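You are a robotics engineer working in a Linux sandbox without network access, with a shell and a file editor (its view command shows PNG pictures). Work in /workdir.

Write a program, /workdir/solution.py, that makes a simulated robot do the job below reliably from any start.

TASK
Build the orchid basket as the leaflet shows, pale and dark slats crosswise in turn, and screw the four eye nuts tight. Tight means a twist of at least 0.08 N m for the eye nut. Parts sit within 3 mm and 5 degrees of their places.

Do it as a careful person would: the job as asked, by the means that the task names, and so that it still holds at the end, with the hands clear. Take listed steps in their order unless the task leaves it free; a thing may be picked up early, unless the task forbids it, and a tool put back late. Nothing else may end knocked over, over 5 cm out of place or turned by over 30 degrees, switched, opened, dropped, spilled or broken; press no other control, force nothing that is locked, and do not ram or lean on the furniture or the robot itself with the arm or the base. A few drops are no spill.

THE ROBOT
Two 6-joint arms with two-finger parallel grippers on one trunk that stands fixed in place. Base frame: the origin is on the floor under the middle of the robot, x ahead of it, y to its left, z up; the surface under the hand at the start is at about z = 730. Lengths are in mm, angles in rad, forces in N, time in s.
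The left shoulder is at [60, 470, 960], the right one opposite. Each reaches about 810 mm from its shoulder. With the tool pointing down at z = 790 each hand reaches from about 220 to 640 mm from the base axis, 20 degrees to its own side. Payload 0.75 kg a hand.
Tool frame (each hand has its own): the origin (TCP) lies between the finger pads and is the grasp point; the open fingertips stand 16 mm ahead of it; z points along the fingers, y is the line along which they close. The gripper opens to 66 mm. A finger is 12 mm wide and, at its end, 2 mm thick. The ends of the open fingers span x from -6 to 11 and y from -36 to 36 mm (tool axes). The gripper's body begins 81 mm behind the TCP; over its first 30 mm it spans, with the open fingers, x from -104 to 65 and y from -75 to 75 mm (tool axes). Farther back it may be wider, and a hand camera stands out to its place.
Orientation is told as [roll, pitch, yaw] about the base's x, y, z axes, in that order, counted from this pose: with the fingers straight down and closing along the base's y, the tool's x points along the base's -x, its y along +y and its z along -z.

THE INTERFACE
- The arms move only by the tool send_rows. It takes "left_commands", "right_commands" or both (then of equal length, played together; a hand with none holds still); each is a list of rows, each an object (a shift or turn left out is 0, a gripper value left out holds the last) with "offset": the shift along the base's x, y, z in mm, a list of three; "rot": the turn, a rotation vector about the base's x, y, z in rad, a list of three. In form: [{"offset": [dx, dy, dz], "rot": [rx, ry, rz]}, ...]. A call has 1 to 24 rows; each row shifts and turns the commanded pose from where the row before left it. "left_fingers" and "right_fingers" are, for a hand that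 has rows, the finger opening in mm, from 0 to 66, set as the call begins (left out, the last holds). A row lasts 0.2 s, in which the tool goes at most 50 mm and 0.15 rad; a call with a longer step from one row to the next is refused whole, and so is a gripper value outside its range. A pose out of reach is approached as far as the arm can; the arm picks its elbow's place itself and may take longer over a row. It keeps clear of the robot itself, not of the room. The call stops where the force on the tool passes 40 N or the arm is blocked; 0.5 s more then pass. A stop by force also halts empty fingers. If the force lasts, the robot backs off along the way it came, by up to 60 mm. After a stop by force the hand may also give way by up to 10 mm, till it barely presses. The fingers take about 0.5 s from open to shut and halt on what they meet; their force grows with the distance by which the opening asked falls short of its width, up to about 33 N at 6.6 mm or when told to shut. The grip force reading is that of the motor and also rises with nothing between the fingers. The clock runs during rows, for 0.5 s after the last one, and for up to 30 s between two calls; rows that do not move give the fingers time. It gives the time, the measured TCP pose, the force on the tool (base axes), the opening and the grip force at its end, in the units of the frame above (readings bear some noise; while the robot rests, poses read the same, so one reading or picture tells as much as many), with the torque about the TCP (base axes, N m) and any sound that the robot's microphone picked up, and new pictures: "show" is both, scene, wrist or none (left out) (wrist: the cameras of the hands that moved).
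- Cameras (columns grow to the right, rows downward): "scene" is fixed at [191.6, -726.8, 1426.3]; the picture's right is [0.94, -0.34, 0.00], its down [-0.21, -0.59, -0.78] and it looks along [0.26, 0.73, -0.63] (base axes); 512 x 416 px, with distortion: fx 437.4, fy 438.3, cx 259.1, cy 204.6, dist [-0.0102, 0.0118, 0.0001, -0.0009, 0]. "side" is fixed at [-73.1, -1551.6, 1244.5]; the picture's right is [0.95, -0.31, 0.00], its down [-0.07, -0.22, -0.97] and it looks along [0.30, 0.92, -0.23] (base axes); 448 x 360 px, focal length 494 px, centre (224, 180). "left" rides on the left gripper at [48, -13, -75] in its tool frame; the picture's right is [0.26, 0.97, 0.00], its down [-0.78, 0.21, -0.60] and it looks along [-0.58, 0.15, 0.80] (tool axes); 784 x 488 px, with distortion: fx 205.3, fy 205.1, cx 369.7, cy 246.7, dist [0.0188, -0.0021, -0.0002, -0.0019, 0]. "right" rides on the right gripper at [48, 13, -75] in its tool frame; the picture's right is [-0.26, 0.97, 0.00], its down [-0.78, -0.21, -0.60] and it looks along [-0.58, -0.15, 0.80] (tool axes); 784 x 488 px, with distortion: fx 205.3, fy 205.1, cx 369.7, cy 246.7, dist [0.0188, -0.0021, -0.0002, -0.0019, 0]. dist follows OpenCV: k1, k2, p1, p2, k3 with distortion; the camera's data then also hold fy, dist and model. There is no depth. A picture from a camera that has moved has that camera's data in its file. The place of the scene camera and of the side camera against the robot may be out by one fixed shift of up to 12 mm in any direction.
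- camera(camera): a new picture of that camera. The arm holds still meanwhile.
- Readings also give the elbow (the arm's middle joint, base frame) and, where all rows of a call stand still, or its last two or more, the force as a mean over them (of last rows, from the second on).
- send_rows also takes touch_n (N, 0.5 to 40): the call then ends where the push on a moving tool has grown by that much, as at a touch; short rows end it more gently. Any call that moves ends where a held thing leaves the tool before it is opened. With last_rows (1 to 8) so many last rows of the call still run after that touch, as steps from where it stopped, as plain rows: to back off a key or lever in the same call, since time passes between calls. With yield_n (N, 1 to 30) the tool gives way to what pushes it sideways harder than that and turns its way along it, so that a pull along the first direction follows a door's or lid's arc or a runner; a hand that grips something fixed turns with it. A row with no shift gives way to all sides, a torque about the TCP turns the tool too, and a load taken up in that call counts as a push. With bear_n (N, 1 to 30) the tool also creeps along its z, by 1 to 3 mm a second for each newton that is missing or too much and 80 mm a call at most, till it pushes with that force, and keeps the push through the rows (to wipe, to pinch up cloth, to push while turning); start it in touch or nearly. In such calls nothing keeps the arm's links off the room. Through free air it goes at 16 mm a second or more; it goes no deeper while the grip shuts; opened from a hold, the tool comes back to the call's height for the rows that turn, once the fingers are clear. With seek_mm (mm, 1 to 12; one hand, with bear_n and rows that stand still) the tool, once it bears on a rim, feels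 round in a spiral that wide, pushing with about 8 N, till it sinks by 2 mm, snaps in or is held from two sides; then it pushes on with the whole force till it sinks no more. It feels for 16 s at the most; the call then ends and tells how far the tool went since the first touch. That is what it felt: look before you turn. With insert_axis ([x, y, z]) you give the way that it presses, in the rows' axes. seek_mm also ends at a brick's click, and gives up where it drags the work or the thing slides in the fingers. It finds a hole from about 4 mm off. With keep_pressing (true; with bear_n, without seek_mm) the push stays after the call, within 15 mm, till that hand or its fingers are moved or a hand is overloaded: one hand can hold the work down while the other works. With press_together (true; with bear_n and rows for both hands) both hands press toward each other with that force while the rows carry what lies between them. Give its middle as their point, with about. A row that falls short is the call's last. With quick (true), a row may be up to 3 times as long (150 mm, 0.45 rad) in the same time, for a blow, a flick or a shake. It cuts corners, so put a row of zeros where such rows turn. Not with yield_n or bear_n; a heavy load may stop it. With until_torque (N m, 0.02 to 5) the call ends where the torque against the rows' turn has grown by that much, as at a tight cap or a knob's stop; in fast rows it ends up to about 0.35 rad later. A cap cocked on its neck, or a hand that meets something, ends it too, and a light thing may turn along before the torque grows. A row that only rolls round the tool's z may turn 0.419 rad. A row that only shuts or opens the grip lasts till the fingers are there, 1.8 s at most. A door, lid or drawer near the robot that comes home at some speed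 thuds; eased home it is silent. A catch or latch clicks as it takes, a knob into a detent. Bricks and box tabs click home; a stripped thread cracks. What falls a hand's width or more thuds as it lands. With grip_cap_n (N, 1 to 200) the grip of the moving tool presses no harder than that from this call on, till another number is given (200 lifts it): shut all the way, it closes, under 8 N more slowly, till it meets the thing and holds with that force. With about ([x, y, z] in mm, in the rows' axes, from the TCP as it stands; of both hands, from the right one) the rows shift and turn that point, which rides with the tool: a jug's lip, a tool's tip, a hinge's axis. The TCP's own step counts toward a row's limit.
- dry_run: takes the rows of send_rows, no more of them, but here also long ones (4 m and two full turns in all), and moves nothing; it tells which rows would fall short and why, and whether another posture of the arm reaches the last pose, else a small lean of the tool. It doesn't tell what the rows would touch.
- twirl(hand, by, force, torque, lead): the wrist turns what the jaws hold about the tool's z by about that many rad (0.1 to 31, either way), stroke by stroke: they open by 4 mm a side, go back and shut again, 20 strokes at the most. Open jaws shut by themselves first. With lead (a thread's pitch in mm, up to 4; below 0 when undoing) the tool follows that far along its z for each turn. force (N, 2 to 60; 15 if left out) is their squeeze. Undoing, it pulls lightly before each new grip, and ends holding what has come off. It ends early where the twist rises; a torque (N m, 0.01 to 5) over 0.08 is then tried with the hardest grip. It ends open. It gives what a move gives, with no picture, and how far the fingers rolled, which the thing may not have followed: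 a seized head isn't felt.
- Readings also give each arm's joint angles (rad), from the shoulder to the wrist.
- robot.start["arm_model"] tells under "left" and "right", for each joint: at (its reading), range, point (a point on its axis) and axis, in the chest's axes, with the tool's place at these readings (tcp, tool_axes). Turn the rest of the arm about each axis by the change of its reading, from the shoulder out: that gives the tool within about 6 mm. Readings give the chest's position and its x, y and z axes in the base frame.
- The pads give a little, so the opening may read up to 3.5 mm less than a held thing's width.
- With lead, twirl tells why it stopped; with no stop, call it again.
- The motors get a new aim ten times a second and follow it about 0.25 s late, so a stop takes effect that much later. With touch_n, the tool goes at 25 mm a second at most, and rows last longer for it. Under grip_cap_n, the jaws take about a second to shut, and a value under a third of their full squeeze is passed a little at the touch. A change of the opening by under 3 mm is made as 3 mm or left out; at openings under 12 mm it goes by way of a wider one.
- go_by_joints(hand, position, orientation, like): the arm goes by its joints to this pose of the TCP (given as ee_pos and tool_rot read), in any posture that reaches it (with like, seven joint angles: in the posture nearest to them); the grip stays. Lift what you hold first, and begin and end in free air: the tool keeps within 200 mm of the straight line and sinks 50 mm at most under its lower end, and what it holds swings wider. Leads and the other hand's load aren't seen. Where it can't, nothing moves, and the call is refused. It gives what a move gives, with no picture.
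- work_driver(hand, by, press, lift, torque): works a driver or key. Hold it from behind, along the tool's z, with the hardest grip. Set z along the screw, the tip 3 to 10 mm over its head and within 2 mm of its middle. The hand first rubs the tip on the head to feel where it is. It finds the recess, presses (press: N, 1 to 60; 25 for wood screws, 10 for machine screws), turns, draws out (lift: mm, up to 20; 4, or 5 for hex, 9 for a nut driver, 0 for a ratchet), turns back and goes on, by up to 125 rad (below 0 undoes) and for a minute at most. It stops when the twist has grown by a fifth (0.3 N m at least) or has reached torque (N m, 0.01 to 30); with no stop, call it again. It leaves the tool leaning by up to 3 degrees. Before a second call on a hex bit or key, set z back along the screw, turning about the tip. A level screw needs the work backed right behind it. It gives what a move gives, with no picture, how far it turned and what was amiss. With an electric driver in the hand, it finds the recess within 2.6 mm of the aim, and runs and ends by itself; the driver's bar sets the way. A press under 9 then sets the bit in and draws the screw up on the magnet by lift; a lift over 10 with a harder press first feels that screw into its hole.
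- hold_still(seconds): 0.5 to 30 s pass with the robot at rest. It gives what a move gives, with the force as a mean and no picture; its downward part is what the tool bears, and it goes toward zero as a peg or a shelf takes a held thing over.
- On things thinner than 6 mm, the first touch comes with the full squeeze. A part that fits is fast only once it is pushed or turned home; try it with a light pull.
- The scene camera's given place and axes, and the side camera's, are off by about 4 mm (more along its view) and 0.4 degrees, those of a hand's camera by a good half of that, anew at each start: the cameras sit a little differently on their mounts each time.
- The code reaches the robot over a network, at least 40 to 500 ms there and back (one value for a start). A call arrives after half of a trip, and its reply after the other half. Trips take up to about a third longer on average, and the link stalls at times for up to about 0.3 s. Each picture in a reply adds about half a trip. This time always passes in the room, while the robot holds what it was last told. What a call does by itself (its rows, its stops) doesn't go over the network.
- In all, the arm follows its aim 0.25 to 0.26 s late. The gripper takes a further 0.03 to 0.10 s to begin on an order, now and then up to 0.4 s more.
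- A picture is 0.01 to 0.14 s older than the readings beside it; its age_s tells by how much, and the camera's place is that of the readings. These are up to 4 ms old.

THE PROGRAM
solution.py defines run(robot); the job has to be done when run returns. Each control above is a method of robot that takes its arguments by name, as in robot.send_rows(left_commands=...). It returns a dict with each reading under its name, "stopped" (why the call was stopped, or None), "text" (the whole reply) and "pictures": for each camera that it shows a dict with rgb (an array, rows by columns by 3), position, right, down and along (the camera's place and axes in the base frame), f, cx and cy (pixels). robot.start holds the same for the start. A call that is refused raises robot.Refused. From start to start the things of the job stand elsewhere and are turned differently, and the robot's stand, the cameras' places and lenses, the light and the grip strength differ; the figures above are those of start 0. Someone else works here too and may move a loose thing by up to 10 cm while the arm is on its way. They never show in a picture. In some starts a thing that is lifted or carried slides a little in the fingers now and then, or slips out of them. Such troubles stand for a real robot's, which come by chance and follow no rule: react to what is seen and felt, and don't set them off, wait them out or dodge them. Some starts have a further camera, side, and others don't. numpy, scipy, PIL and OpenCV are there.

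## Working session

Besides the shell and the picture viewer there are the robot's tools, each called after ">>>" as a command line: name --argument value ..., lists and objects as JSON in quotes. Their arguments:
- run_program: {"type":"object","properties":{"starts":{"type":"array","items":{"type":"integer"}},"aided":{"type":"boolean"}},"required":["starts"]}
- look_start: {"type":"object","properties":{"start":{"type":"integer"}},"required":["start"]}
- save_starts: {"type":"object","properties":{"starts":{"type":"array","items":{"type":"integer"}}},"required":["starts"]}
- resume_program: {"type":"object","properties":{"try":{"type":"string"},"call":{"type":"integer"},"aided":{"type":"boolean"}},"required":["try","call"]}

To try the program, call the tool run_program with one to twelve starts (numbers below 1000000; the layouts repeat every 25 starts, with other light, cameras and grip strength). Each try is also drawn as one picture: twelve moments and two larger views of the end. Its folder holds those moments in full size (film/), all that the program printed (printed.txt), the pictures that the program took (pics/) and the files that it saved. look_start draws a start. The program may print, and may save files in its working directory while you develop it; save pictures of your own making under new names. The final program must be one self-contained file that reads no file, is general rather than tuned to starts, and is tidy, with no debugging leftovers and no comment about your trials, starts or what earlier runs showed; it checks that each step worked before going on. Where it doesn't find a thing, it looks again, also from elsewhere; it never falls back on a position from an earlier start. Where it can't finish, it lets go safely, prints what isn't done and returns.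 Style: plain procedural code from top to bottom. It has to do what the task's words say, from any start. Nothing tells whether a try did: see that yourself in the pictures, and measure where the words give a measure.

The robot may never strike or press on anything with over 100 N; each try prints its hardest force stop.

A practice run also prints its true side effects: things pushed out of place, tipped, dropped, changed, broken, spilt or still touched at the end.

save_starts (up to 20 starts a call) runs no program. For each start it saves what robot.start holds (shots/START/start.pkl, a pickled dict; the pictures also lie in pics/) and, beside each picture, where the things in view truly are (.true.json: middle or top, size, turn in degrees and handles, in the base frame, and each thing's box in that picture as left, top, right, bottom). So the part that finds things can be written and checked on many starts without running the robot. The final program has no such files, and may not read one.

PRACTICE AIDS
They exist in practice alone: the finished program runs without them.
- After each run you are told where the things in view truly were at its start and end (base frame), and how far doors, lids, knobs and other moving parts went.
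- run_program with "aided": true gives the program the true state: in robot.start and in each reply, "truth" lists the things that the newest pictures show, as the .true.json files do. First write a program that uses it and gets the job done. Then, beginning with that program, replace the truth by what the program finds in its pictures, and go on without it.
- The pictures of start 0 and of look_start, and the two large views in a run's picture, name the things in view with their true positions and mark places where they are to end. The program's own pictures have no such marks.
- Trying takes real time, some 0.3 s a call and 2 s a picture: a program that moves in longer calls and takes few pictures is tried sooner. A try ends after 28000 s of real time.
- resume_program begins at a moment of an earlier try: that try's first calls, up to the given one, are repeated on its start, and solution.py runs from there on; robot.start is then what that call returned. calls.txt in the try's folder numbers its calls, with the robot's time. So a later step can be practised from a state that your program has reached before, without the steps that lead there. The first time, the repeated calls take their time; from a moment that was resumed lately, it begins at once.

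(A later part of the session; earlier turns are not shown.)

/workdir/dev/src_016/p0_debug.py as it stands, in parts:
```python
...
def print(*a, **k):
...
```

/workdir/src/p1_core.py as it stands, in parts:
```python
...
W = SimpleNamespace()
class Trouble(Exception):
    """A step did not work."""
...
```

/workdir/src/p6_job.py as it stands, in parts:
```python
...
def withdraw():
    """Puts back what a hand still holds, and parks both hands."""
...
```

```bash
cd /workdir; cat src/p5_act.py
```

```text
# ---------------------------------------------------------------- picking and placing

HOVER = shift(z=50)
PARKED = (270, 440, 980, 0.0, 0.0)
IN_HAND = {'pale': np.array([3, 0.7, 3, 0.004, 0.05, 0.006]), 'dark': np.array([3, 0.7, 3, 0.004, 0.05, 0.006]),
           'base': np.array([5, 5, 5, 0.05, 0.05, 0.05]), 'nut': np.array([2, 0.7, 2, 0.03, 0.15, 0.1])}
NEAR_MAT = np.array([20, 20, 0.4, 0.001, 0.001, 0.2])


def mirrored(hand, x, y, z, yaw, lean):
    side = 1 if hand == 'left' else -1
    return hand_pose(x, side * y, z, side * yaw, lean)


def route(hand, end):
    """A clear way from where the hand is."""
    held, width = W.held, W.reply[hand + '_grip_width'] + 3
    beads = obstacles(held.thing) if held else obstacles()
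    way = way_to(hand, tool(hand), end, width, beads, held and (held.thing.kind, held.grip))
    if not way:
        print('no way', tool(hand), end)  #D
        raise Trouble('there is no clear way')
    return way


def park(hand):
    here, end = tool(hand), mirrored(hand, *PARKED)
    if norm(here[:3, 3] - end[:3, 3]) > 25:
        beads = obstacles() if W.mat is not None and W.base is not None else None
        go(hand, *(beads is not None and way_to(hand, here, end, 44, beads) or [raised(hand, here, 940), end]))


def scenery(but):
    """The blocks that may hide this thing."""
    return loose_slats(but) + (basket() if but.kind != 'base' else [])


def level(T, z):
    return lying(T[0, 3], T[1, 3], z, yaw_of(T))


def sight(view, thing):
    """Corrects the pose of a thing that rests on the mat."""
    others = scenery(thing)
    if thing.kind == 'nut':
        T, met = find_nut([view], *apply(thing.pose, [0, 0, 18])[:2], others)
        T = min((T, T @ rot(z=np.pi)), key=lambda T: norm(turn_of(inv(thing.pose) @ T)))
    elif thing.kind == 'base':
        for reaches in ((8, 5, 3, 2, 2), (20, 14, 9, 5, 3, 2, 2)):
            T, met, _ = fit_blocks([view], level(thing.pose, MAT_Z), BASE + W.built, others, NEAR_MAT, reaches)
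            if met > 0.55:
                break
    else:
        guesses = [level(thing.pose, MAT_Z + SLAT[2]) @ shift(x) for x in (0, -5, 5, -10, 10, -15, 15)]
        T, met, holes = fit_slat_near(view, guesses, thing.kind, others, NEAR_MAT)
        met *= holes > 0.3
    print('sight', thing.kind, T[:3, 3], rel(T, thing.pose), round(met, 2))  #D
    if met < 0.55:
        raise Trouble('a part is not where it was')
    thing.pose = T
    if thing.kind == 'base':
        W.base = T


def sight_basket(view):
    sight(view, SimpleNamespace(kind='base', pose=W.base))


def check_surroundings(view, T):
    """Makes sure that nothing unknown lies on the mat near T."""
    points = T[:3, 3] * [1, 1, 0] + np.moveaxis(np.mgrid[-120:121:2, -120:121:2, :1][..., 0], 0, -1) + [0, 0, MAT_Z + 7]
    pixels, eye = project(view, points), view.pose[:3, 3]
    strange = ((sample(sum(share_of(view, kind) for kind in ('pale', 'dark', 'nut')), pixels) > 0.7)
               & (sample(view.free, pixels) > 0.99) & (slant(view, points) < 1.4)
               & (np.abs(apply(inv(W.mat), points))[..., :2] < MAT - 18).all(-1))
    nuts = [t.pose for t in W.things if t.kind == 'nut'] + [W.base @ shift(*RODS[n][:2], ROD_TOP - 7) for n in W.turns]
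    known = (basket() + loose_slats() + [block('nut', pose @ shift(z=17), np.array([14, 14, 18.])) for pose in nuts]
             + [block('rod', W.base @ shift(*rod[:2], ROD_TOP / 2), np.array([1, 1, ROD_TOP / 2])) for rod in RODS])
    strange[strange] = cast_rays(eye, points[strange] - eye, [block(b.kind, b.pose, b.half + 5) for b in known])[0] == 'none'
    area = 4 * cv2.erode(strange.astype(np.uint8), np.ones((2, 2), np.uint8)).sum()
    if area: print('strange', area)  #D
    if area > 120:
        raise Trouble('something has been moved')


def is_gripping(hand, size):
    return size - 4.5 < W.reply[hand + '_grip_width'] < size + 2.5


def check_held(view):
    """Finds how the thing now sits in the fingers."""
    held, thing = W.held, W.held.thing
    if not is_gripping(held.hand, held.grasp.size):
        print(F(held.hand))  #D
        raise Trouble('a part has slipped out')
    here = tool(held.hand)
    T, spread, others = here @ held.first, IN_HAND[thing.kind], scenery(thing)
    if thing.kind == 'nut':
        T, met = fit_nut([nut_patch(view, T, [])], T, spread, axes=here)
    elif thing.kind == 'base':
        T, met, _ = fit_blocks([view], T, BASE, others, spread, (12, 8, 5, 3, 2, 2))
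    else:
        guesses = [here @ held.grip] + [T @ shift(x, 0, z) for z in (0, -4) for x in (0, -4, 4, -8, 8, -12, 12)]
        T, met, _ = fit_slat_near(view, guesses, thing.kind, others, spread)
    print('held', thing.kind, rel(inv(here) @ T, held.first), round(met, 2), F(held.hand))  #D
    if met < 0.45:
        raise Trouble('a part sits askew in the fingers')
    thing.pose, held.grip = T, inv(here) @ T


def pick(hand, thing, grasp):
    """Takes a thing off the mat, after a last look at it from close by."""
    print('== pick', hand, thing.kind, thing.pose[:3, 3], 'lean', grasp.lean, grasp.tool[:3, 3])  #D
    park(HANDS[hand == 'left'])
    view = look(hand, *route(hand, HOVER @ thing.pose @ grasp.tool), fingers=grasp.width)
    for attempt in range(3):
        before = thing.pose @ grasp.tool
        sight(view, thing)
        T = thing.pose @ grasp.tool
        check_surroundings(view, T)
        if norm(turn_of(inv(before) @ T)) > 0.5 or not can_work(hand, T, grasp.width, obstacles(thing), -2):
            raise Trouble('a part lies otherwise than it did')
        if attempt and norm(T[:3, 3] - before[:3, 3]) < 2:
            break
        settle(hand, shift(z=20) @ T, 0.6 if grasp.size < 10 else 1)
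        view = look(hand)
    step_to(hand, T)
    miss = apply(inv(tool(hand)), T[:3, 3])
    set_fingers(hand, 0)
    grip = shift(miss[0], 0, miss[2]) @ inv(grasp.hold)
    print('closed', miss, rel(tool(hand), T), F(hand))  #D
    if not is_gripping(hand, grasp.size):
        set_fingers(hand, grasp.width)
        raise Trouble('the fingers have missed a part')
    W.held = SimpleNamespace(hand=hand, thing=thing, grasp=grasp, grip=grip, first=grip, origin=thing.pose)
    outward = shift(x=overhang(thing)) @ T
    go(hand, *[shift(z=20) @ T, shift(z=20) @ outward] if overhang(thing) else [], HOVER @ outward, speed=25)


def put_back():
    """Sets the held thing down where it came from, or else at a free place."""
    held, hand, thing = W.held, W.held.hand, W.held.thing
    thing.pose = held.origin
    beads, places = obstacles(thing), [] if overhang(thing) else [held.origin]
    if thing.kind != 'base':
        places += free_places(thing, beads, np.r_[heading(thing), np.arange(8) * np.pi / 4])
    place = next((place for place in places if can_work(hand, place @ held.grasp.tool, held.grasp.width, beads, -2)), held.origin)
    go(hand, raised(hand, tool(hand), tool(hand)[2, 3] + 20), speed=10)
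    go(hand, *route(hand, HOVER @ place @ held.grasp.tool), speed=25)
    set_down(place @ held.grasp.tool)
    thing.pose = place
    if thing.kind == 'base':
        W.base = place


def release(hand, width):
    """Opens the fingers and lifts them clear; gives the view from there."""
    T, W.held = tool(hand), None
    set_fingers(hand, width)
    return look(hand, HOVER @ T, speed=25)


def set_down(T):
    """Lowers the held thing, with the hand over T, till it is on the mat."""
    held = W.held
    pose = T @ held.grip
    if held.thing.kind == 'nut':
        beads = placed(pose, nut_beads())
        lowest = (beads[:, 2] - beads[:, 3]).min()
    else:
        heights = corners(pose, EXTENT[held.thing.kind][None])[:, 2]
        lowest = np.sort(heights)[:4].mean()
    T = shift(z=MAT_Z - lowest) @ T
    settle(held.hand, shift(z=16) @ T, 1.5)
    step_to(held.hand, T)
    print('down', rel(tool(held.hand), T), F(held.hand))  #D


def put(T, place, width):
    """Carries the held thing till the hand is over T, and leaves it on the mat at this place."""
    hand, thing = W.held.hand, W.held.thing
    print('== put', place[:3, 3], round(yaw_of(place), 2))  #D
    view = look(hand, *route(hand, HOVER @ T), speed=20 if thing.kind == 'base' else 35)
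    if thing.kind == 'base':
        W.base = thing.pose
    check_held(view)
    check_surroundings(view, place)
    set_down(T)
    thing.pose = place
    if thing.kind == 'base':
        W.base = place
    sight(release(hand, width), thing)


def move_thing(thing, plan):
    hand, grasp, place = plan
    pick(hand, thing, grasp)
    put(place @ grasp.hold, place, grasp.width)


# ---------------------------------------------------------------- fitting slats

HOLES = np.array([[-HOLE, 0, -SLAT[2]], [HOLE, 0, -SLAT[2]]])


def seat_for(grasp):
    """The next slat's seat in the base's frame, turned so that the left hand can best bring it there."""
    seat, beads = SEATS[len(W.built)].pose, obstacles()
    height = max(0, ROD_TOP + 31 - seat[2, 3])
    fitting = [T for T in (seat, seat @ rot(z=np.pi))
               if all(is_clear('left', shift(z=z) @ W.base @ T @ grasp.tool, grasp.width, beads, 3) for z in (height - 20, height + 20))
               and reachable('left', W.base @ T @ grasp.tool, 3)]
    if not fitting:
        raise Trouble('the basket is out of reach')
    return min(fitting, key=lambda T: abs(joints_for('left', W.base @ T @ grasp.tool)[5]))


def seat_gaps(views, seat):
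    """How high the ends of a slat stand over this seat, and how well a slat fits there."""
    pose = W.base @ seat.pose
    T, met, _ = fit_blocks(views, pose, [block(seat.kind, shift())], basket() + loose_slats(), np.array([0.5, 0.5, 4, 0.01, 0.04, 0.004]))
    gaps = apply(inv(pose) @ T, HOLES) - HOLES
    print('seated', gaps.ravel(), round(met, 2))  #D
    return gaps[:, 2], met


def fit_slat(slat, grasp):
    """Threads the slat onto its pins or rods and lowers it into its seat."""
    seat = seat_for(grasp)
    pick('left', slat, grasp)
    print('== slat', len(W.built))  #D
    held, tips = W.held, (PIN_TOP if len(W.built) < 2 else ROD_TOP) + SLAT[2] - seat[2, 3]

    def over(height):
        return W.base @ shift(z=height) @ seat @ inv(held.grip)

    def is_threaded():
        step_to('left', over(tips - 3))
        print('lag', tool('left')[2, 3] - over(tips - 3)[2, 3], F('left')[0])  #D
        if tool('left')[2, 3] - over(tips - 3)[2, 3] > 3:
            return False
        step_to('left', over(max(tips - 9, 0)))
        view = look('left')
        try:
            check_held(view)
            sight_basket(view)
        except Trouble:
            return False
        gaps = apply(inv(W.base @ seat) @ slat.pose, HOLES) - HOLES
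        print('gaps', gaps[:, :2].ravel(), gaps[:, 2] - tips)  #D
        return gaps[:, 2].max() < max(tips - 4.5, 2.5) and np.abs(gaps[:, :2]).max() < 3

    for attempt in range(4):
        beads, above = obstacles(slat), W.base @ shift(z=tips + 24) @ seat @ grasp.tool
        above = next((T for T in (above @ shift(y=22), above @ shift(y=-40)) if is_clear('left', T, 20, beads, 12)), above)
        view = look('left', *route('left', above), speed=35)
        check_held(view)
        sight_basket(view)
        check_surroundings(view, W.base)
        slid = inv(grasp.tool) @ inv(held.grip)
        if abs(slid[2, 3]) > 7 or norm(turn_of(slid)) > 0.2:
            raise Trouble('a slat has slid in the fingers')
        settle('left', over(tips + 12), 1.5, apply(held.grip, HOLES))
        settle('left', over(tips + 4), 0.4, apply(held.grip, HOLES))
        if is_threaded():
            break
        print('MISS', len(W.built))  #D
        go('left', shift(z=33) @ tool('left'), speed=10)
    else:
        raise Trouble('a slat does not go on')
    W.held, W.things = None, [t for t in W.things if t is not slat]
    low = next((z for z in np.arange(1, tips - 9, 2) if is_clear('left', over(z), grasp.width, beads, 4)), None)
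    if low is not None:
        go('left', over(low), speed=12)
        print('lowered', low, rel(tool('left'), over(low)), F('left'))  #D
    gaps, met = seat_gaps([release('left', grasp.width)], SEATS[len(W.built)])
    if met < 0.4 or gaps.max() > 6:
        raise Trouble('a slat is not in its seat')
    W.built.append(SEATS[len(W.built)])


# ---------------------------------------------------------------- fitting nuts

PITCH, STROKE_END, FREE_TURNING, STOP_TORQUE = 0.8, 2.7, 33., 0.1


def stand_up(nut, grasp):
    """Takes a lying nut with the hand leaning one way and sets it on its collar with the hand leaning the other."""
    plan = plan_standing(nut, inv(grasp.tool), dict(TURN_UP)[grasp.lean])
    if not plan:
        raise Trouble('there is no room to stand a nut up')
    pick('left', nut, grasp)
    put(*plan, 44)


def rod_top(rod):
    return apply(W.base, RODS[rod] + [0, 0, ROD_TOP])


def over_rod(rod, height, roll, foot=(0, 0, NUT_GRIP[2, 3])):
    """The hand upright, with its wrist at this roll and this point of the tool so high over the rod."""
    T = hand_pose(*rod_top(rod) + [0, 0, height + foot[2]])
    T = T @ rot(z=roll - joints_for('left', T)[5])
    return shift(*rod_top(rod) + [0, 0, height] - apply(T, foot)) @ T


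def roll_by(angle, step, **options):
    """Rolls the left wrist; tells whether it went all the way."""
    count = int(abs(angle) / step) + 1
    return send('left', [W.command['left'] @ rot(z=angle * (k + 1) / count) for k in range(count)], **options)


def start_nut(nut, grasp):
    """Sets a standing nut on a bare rod and gives it its first turn."""
    rod = max(set(range(4)) - set(W.turns), key=lambda n: norm(rod_top(n) - SHOULDER['left']))
    pick('left', nut, grasp)
    print('== start nut', rod)  #D
    held = W.held

    def over(height):
        return over_rod(rod, height, -2.6, held.grip[:3, 3])

    for attempt in range(4):
        view = look('left', *route('left', over(25) @ shift(x=-12)), speed=35)
        check_held(view)
        sight_basket(view)
        if held.grip[2, 2] > -0.985 or abs(held.grip[2, 3] - NUT_GRIP[2, 3]) > 5:
            raise Trouble('a nut has slid in the fingers')
        settle('left', over(12), 1.5, [held.grip[:3, 3]])
        settle('left', over(4), 0.4, [held.grip[:3, 3]])
        step_to('left', over(-3))
        print('lag', tool('left')[2, 3] - over(-3)[2, 3], F('left')[0])  #D
        view = look('left')
        check_held(view)
        sight_basket(view)
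        gap = nut.pose[:3, 3] - rod_top(rod)
        print('nut gap', gap, nut.pose[:3, 2])  #D
        if norm(gap[:2]) < 2.2 and gap[2] < -0.7:
            break
        print('MISS nut')  #D
        go('left', shift(z=25) @ tool('left'), speed=10)
    else:
        raise Trouble('a nut does not go on')
    W.held, W.things, W.turns[rod] = None, [t for t in W.things if t is not nut], 0.
    turn_nut(rod)
    stay('left')
    go('left', over_rod(rod, 36, read_joints('left')[5]), speed=20)


def sight_nut_on(view, rod):
    sight_basket(view)
    T, met = find_nut_on([view], rod)
    print('nut on', rod, T[:3, 3] - rod_top(rod), T[:3, 2], round(yaw_of(T), 2), round(met, 2), 'turned', round(W.turns[rod], 1))  #D
    if met < 0.55 or norm((T[:3, 3] - rod_top(rod))[:2]) > 3.5:
        raise Trouble('a nut is not on its rod')
    return T


def turn_nut(rod):
    """Turns the gripped nut to the stroke's end, slowly once it nears the slat, and lets go; tells whether it came tight."""
    stops = 0
    while stops == 1 or not stops and read_joints('left')[5] < STROKE_END - 0.05:
        before, near = read_joints('left')[5], W.turns[rod] > FREE_TURNING
        angle = 0.15 if stops else min(STROKE_END - before, 0.35 if near else 7)
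        free = roll_by(angle, 0.051 if near or stops else 0.25, until_torque=STOP_TORQUE)
        W.turns[rod] += read_joints('left')[5] - before
        twist = W.reply['left_torque'][2]
        print(' turn', round(W.turns[rod], 2), 'z', round(tool('left')[2, 3] - 31 - rod_top(rod)[2], 2), F('left'), free)  #D
        stops = stops + 1 if not free or twist > np.median(W.idle_twists) + 1.3 * STOP_TORQUE else 0
        if not near and free:
            W.idle_twists.append(twist)
    set_fingers('left', 40)
    return stops == 2


def tighten(rod):
    """Screws the nut on this rod down, half a turn at a time, till it is tight."""
    print('== tighten', rod)  #D
    park('right')
    view = look('left', *route('left', over_rod(rod, 36, STROKE_END - np.pi)), fingers=40)
    for stroke in range(24):
        roll = read_joints('left')[5]
        if view:
            roll += wrap(joints_for('left', sight_nut_on(view, rod) @ NUT_GRIP)[5] - roll, np.pi)
        T = over_rod(rod, max(-2 - PITCH * W.turns[rod] / (2 * np.pi), -7), roll)
        gap = tool('left')[:3, 3] - T[:3, 3]
        print('stroke', stroke, gap, round(roll, 2))  #D
        if view or norm(gap[:2]) > 1.2 or abs(gap[2]) > 1.5:
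            settle('left', T, 0.6)
        set_fingers('left', 0)
        if not is_gripping('left', 5.8):
            print(F('left'))  #D
            raise Trouble('the fingers have missed a nut')
        if turn_nut(rod):
            break
        roll_by(-np.pi, 0.3)
        view = look('left') if stroke % 4 == 3 or W.turns[rod] > FREE_TURNING + np.pi else None
    else:
        raise Trouble('a nut does not come tight')
    stay('left')
    nut = sight_nut_on(look('left', over_rod(rod, 36, read_joints('left')[5]), speed=20), rod)
    if nut[2, 3] - rod_top(rod)[2] > -4 and W.turns[rod] < FREE_TURNING:
        raise Trouble('a nut binds before it is home')
    W.tight.append(rod)
```

```bash
cd /workdir; cat src/p6_job.py; cat src/p1b_move.py
```

```text
# ---------------------------------------------------------------- the job

SURVEY = ((330, 420, 960, 0.0, 0.0), (490, 400, 930, 0.2, 0.25), (420, 330, 920, 1.3, -0.3), (400, 260, 970, -1.7, 0.1),
          (480, 170, 960, -0.3, 0.3), (400, 60, 960, -0.9, 0.15), (300, 110, 990, 0.1, -0.1))


def begin(robot):
    W.robot, W.reply = robot, robot.start
    W.calls = W.shots = 0  #D
    W.errors = {hand: np.zeros(15) for hand in HANDS}
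    W.cast = {hand: (0, 0) for hand in HANDS}
    W.command = {hand: read_pose(hand) for hand in HANDS}
    W.lag = {hand: np.zeros(6) for hand in HANDS}
    W.trim = {hand: np.zeros(6) for hand in HANDS}
    W.built, W.turns, W.tight, W.things = [], {}, [], []
    W.held = W.mat = W.base = W.site = None
    W.calibrated, W.setbacks, W.idle_twists = False, 0, [0.04]


def survey():
    views = []
    for hand in HANDS[::-1]:
        views += [look(hand, mirrored(hand, *place), fingers=66) for place in SURVEY[::-1]]
        go(hand, mirrored(hand, *PARKED))
    return views


def take_stock():
    """Looks the whole mat over and finds how far the basket has got and where all loose parts are."""
    views = survey()
    if not W.calibrated:
        W.calibrated = calibrate(views) < 0.8
        if not W.calibrated:
            raise Trouble('the cameras do not agree')
        find_mat(views)
    W.things = []
    find_basket(views)
    if len(W.built) < len(SEATS):
        seat = SEATS[len(W.built)]
        gaps, met = seat_gaps(nearest_views(views, W.base @ seat.pose), seat)
        if met > 0.5 and np.abs(gaps).max() < 5:
            W.built.append(seat)
    else:
        for rod in set(range(4)) - set(W.tight):
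            met = find_nut_on(views, rod)[1]
            print('rod', rod, met)  #D
            if met > 0.45:
                W.turns.setdefault(rod, 0.)
            else:
                W.turns.pop(rod, None)
    find_things(views)
    if not W.built and not is_workable(W.base):
        choose_site()


def bring_or_use(things, use):
    """Uses one of these things if the left hand can take it as it lies, else moves one to where it can."""
    things = sorted(things, key=lambda t: (t.kind == 'nut' and not standing(t.pose), t.pose[1, 3]))
    if not things:
        raise Trouble('a part is missing')
    things = things[W.setbacks // 2 % len(things):] + things[:W.setbacks // 2 % len(things)]
    for thing in things:
        grasps = list(usable('left', thing.pose, working_grasps(thing), obstacles(thing), 2))
        if grasps:
            return use(thing, min(grasps[:2], key=lambda grasp: abs(joints_for('left', thing.pose @ grasp.tool)[5])))
    move = plan_any(things[::-1])
    if not move:
        raise Trouble('no part of the kind needed can be taken')
    move_thing(*move)


def clear_site():
    things = in_the_way(W.site)
    move = plan_any(things) if things else plan_base_move()
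    if not move:
        raise Trouble('the site cannot be cleared')
    move_thing(*move)


def use_nut(nut, grasp):
    if standing(nut.pose):
        start_nut(nut, grasp)
    else:
        stand_up(nut, grasp)


def next_step():
    if not W.built and not is_workable(W.base):
        return clear_site()
    W.site = W.base
    if len(W.built) < len(SEATS):
        bring_or_use([t for t in W.things if t.kind == SEATS[len(W.built)].kind], fit_slat)
    elif len(W.turns) > len(W.tight):
        tighten(min(set(W.turns) - set(W.tight)))
    else:
        bring_or_use([t for t in W.things if t.kind == 'nut'], use_nut)


def withdraw():
    """Puts back what a hand still holds, and parks both hands."""
    for hand in HANDS:
        stay(hand)
        width = W.reply[hand + '_grip_width']
        if W.held and W.held.hand == hand:
            if width > 2.5:
                put_back()
            width, W.held = W.held.grasp.width, None
        if tool(hand)[2, 3] < 930:
            set_fingers(hand, max(width, 24))
            go(hand, shift(z=40) @ tool(hand), speed=15)
    for hand in HANDS:
        park(hand)


def progress():
    return len(W.built) + len(W.turns) + len(W.tight)


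def run(robot):
    begin(robot)
    best = 0
    while len(W.tight) < 4 and W.setbacks < 8:
        try:
            withdraw()
            take_stock()
            idle = 0
            while len(W.tight) < 4:
                next_step()
                idle += 1
                if progress() > best:
                    best, idle, W.setbacks = progress(), 0, 0
                if idle > 12:
                    raise Trouble('the parts cannot be brought within reach')
        except (Trouble, robot.Refused) as trouble:
            W.setbacks += 1
            print('TROUBLE', trouble, W.calls)  #D
    withdraw()
    print('Done' if len(W.tight) == 4 else 'Not done', len(W.built), W.turns, W.tight)


# ---------------------------------------------------------------- moving

STRETCH = 587.
FRICTION = np.array([0.003, 0.021, 0.006, 0.003, 0.005, 0.003])
RUN_UP = np.array([0.01, -0.045, -0.02, -0.015, 0.05, 0.02])


def hand_pose(x, y, z, yaw=0., lean=0.):
    """Fingers down, the camera's side facing away from yaw; a lean swings the fingertips toward yaw."""
    return lying(x, y, z, yaw) @ rot(y=-lean) @ DOWN


def reachable(hand, T, spare=0.):
    wrist = T[:3, 3] - HAND * T[:3, 2] - SHOULDER[hand]
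    if norm(wrist) > STRETCH - 2 * spare or norm(wrist[:2]) < 170 + 2 * spare:
        return False
    q, spare = joints_for(hand, T), 0.01 * spare
    return q[1] < 1.2 - spare and abs(q[3]) < 1.35 - spare and 0.3 + spare < q[4] < 2.1 - spare and abs(q[5]) < 2.97 - spare


def send(hand, path, fingers=None, **options):
    """Plays commanded poses, one a row; tells whether all were played."""
    if fingers is not None:
        options[hand + '_fingers'] = float(fingers)
    show = options.pop('show', None)
    for first in range(0, len(path), 24):
        rows = []
        for T in path[first:first + 24]:
            last, W.command[hand] = W.command[hand], T
            rows.append({'offset': (T[:3, 3] - last[:3, 3]).tolist(), 'rot': turn_of(T @ inv(last)).tolist()})
        if show and first + 24 >= len(path):
            options['show'] = show
        W.reply = W.robot.send_rows(**{hand + '_commands': rows}, **options)
        W.calls += 1  #D
        if W.reply['stopped']:
            print('STOP', W.calls, W.reply['stopped'])  #D
            W.command[hand] = read_pose(hand)
            return False
        if W.reply.get('sound') or W.reply.get('sounds'): print('SOUND', W.reply.get('sound'), W.reply.get('sounds'))  #D
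    return True


def between(hand, start, end, speed):
    """Poses along the straight line, eased at both ends, with the wrist rolling within its range."""
    rolls = [inverse(hand, T)[5] for T in (start, end)]
    a, b = (T @ rot(z=-roll) for T, roll in zip((start, end), rolls))
    swing, way = turn_of(b @ inv(a)), end[:3, 3] - start[:3, 3]
    count = int(max(norm(way) / speed, (norm(swing) + abs(rolls[1] - rolls[0])) / 0.12) * 1.2) + 1
    pace = np.minimum(np.minimum(np.arange(count) + 0.6, np.arange(count)[::-1] + 0.6) / min(2.5, 0.15 * count + 0.5), 1)
    path = []
    for share in np.cumsum(pace) / pace.sum():
        T = rot(*swing * share) @ a @ rot(z=rolls[0] + (rolls[1] - rolls[0]) * share)
        T[:3, 3] = start[:3, 3] + way * share
        path.append(T)
    return path


def sag(q):
    """How far gravity pulls the joints off their command."""
    forearm = np.sin(q[1] + q[2])
    return np.array([0, 0.024 * np.sin(q[1] + ELBOW_BEND) + 0.011 * forearm, 0.008 * forearm, 0, 0, 0])


def go(hand, *poses, speed=40, rest=1, **options):
    """Moves the tool through these true poses, with the joints' friction allowed for."""
    path, now = [], read_joints(hand)
    for T in poses:
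        q = joints_for(hand, T)
        W.lag[hand] = np.clip(W.lag[hand] + q - now, -FRICTION, FRICTION)
        path += between(hand, path[-1] if path else W.command[hand], forward(hand, q - sag(q) + W.lag[hand]), speed)
        now = q
    if not send(hand, path + path[-1:] * rest, **options):
        raise Trouble('the hand met something')
    print('  go', hand, T[:3, 3], q, tool(hand)[:3, 3] - T[:3, 3])  #D


def hop(hand, q):
    """A short move by the joints to these commanded angles, which repeats far better than rows do."""
    T = forward(hand, q)
    angles = Rotation.from_matrix(T[:3, :3] @ DOWN[:3, :3]).as_euler('xyz')
    try:
        W.reply = W.robot.go_by_joints(hand=hand, position=T[:3, 3].tolist(), orientation=angles.tolist(),
                                       like=np.insert(q * JOINT_SIGN[hand], 2, 0).tolist())
    except W.robot.Refused:
        print('hop refused')  #D
        return send(hand, between(hand, W.command[hand], T, 10) + [T])
    W.calls += 1  #D
    if W.reply['stopped']: print('STOP hop', W.calls, W.reply['stopped'])  #D
    W.command[hand] = read_pose(hand) if W.reply['stopped'] else T
    return not W.reply['stopped']


def stay(hand):
    """Makes the commanded pose known again after a stop."""
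    hop(hand, read_joints(hand) - sag(read_joints(hand)))
    W.lag[hand] = np.zeros(6)


def step_to(hand, T, detour=0):
    """A short move on from where the tool has settled."""
    q = joints_for(hand, T)
    W.lag[hand] = -FRICTION * np.sign(RUN_UP)
    if not hop(hand, q - sag(q) + W.lag[hand] + W.trim[hand] + detour):
        raise Trouble('the hand met something')


def settle(hand, T, tolerance, points=((0, 0, 0),)):
    """Brings these points of the tool over their places at T, always by the same run-up from above."""
    for attempt in range(7):
        step_to(hand, T, RUN_UP)
        step_to(hand, T)
        gap = apply(tool(hand), points) - apply(T, points)
        error = inverse(hand, read_pose(hand)) - joints_for(hand, T)
        print('  settle', gap.ravel(), error * 1000)  #D
        if np.abs(gap).max() > (9 if attempt else 16):
            raise Trouble('the hand is held off its place')
        if norm(gap[:, :2]).max() < tolerance * (1 + 0.2 * attempt) and np.abs(gap[:, 2]).max() < 1 + tolerance:
            break
        W.trim[hand] = np.clip(W.trim[hand] - error * (0.6 if attempt else 0.9), -0.03, 0.03)


def set_fingers(hand, width, **options):
    send(hand, [W.command[hand]] * 2, fingers=width, **options)
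    return W.reply[hand + '_grip_width']


def look(hand, *poses, **options):
    """Goes through the poses, comes to rest and takes a picture."""
    if poses:
        go(hand, *poses, rest=4, show='wrist', **options)
    if not poses or hand not in (W.reply.get('pictures') or {}):
        W.reply = {**W.reply, **W.robot.camera(camera=hand)}
        W.calls += 1  #D
    if W.held and W.held.hand == hand:
        W.held.thing.pose = tool(hand) @ W.held.grip
    keep(hand)  #D
    return make_view(hand, W.reply['pictures'][hand], read_joints(hand))
```

```bash
cd /workdir; python3 - <<'E'
import re
s=open('src/p5_act.py').read()
s=s.replace("""    if met < 0.55:
        raise Trouble('a part is not where it was')""","""    if met < (0.45 if thing.kind == 'base' else 0.55):
        raise Trouble('a part is not where it was')""")
open('src/p5_act.py','w').write(s)
s=open('src/p6_job.py').read()
s=s.replace("""    withdraw()
    print('Done' if len(W.tight) == 4 else 'Not done', len(W.built), W.turns, W.tight)
""","""    try:
        withdraw()
    except (Trouble, robot.Refused):
        pass
    print('Done' if len(W.tight) == 4 else 'Not done', len(W.built), W.turns, W.tight)
""")
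open('src/p6_job.py','w').write(s)
E
python3 dev/build.py; cat src/p0_debug.py; df -h /workdir | tail -1; du -sh runs
```

```text
1646 lines
import pickle as _pk, time as _time, builtins as _bi
_log = []


def print(*a, **k):
    if not hasattr(W, 'robot'):
        return None if getattr(W, 'quiet', 0) else _bi.print(*a, **k)
    if not _log:
        _log.append(open('log.txt', 'w'))
    _bi.print(*a, file=_log[0], flush=True)
    if isinstance(a[0], str) and a[0].startswith(('Not done', 'Done')):
        _bi.print(*a)


def keep(hand, tag=''):
    W.shots += 1
    picture = dict(W.reply['pictures'][hand])
    picture['rgb'] = cv2.imencode('.png', np.ascontiguousarray(picture['rgb']))[1]
    _pk.dump(dict(h=hand, pic=picture, st={k: v for k, v in W.reply.items() if k not in ('pictures', 'text')},
                  errors=W.errors, call=W.calls, state={k: v for k, v in vars(W).items() if k not in ('robot', 'reply', 'errors', 'quiet', 'cloud')}), open('v%03d.pkl' % W.shots, 'wb'))
    print('[v%03d call %d t=%.0f cpu=%.0f]' % (W.shots, W.calls, W.reply['time_s'], _time.process_time()))


def F(h):
    return np.array(W.reply[h + '_force']), np.array(W.reply[h + '_torque']), W.reply[h + '_grip_width'], W.reply[h + '_finger_force']


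def rel(A, B):
    D = inv(B) @ A
    return np.r_[D[:3, 3], turn_of(D) * 1000]
/dev/vda        252G  3.0G   79G   4% /
1.4G	runs
```

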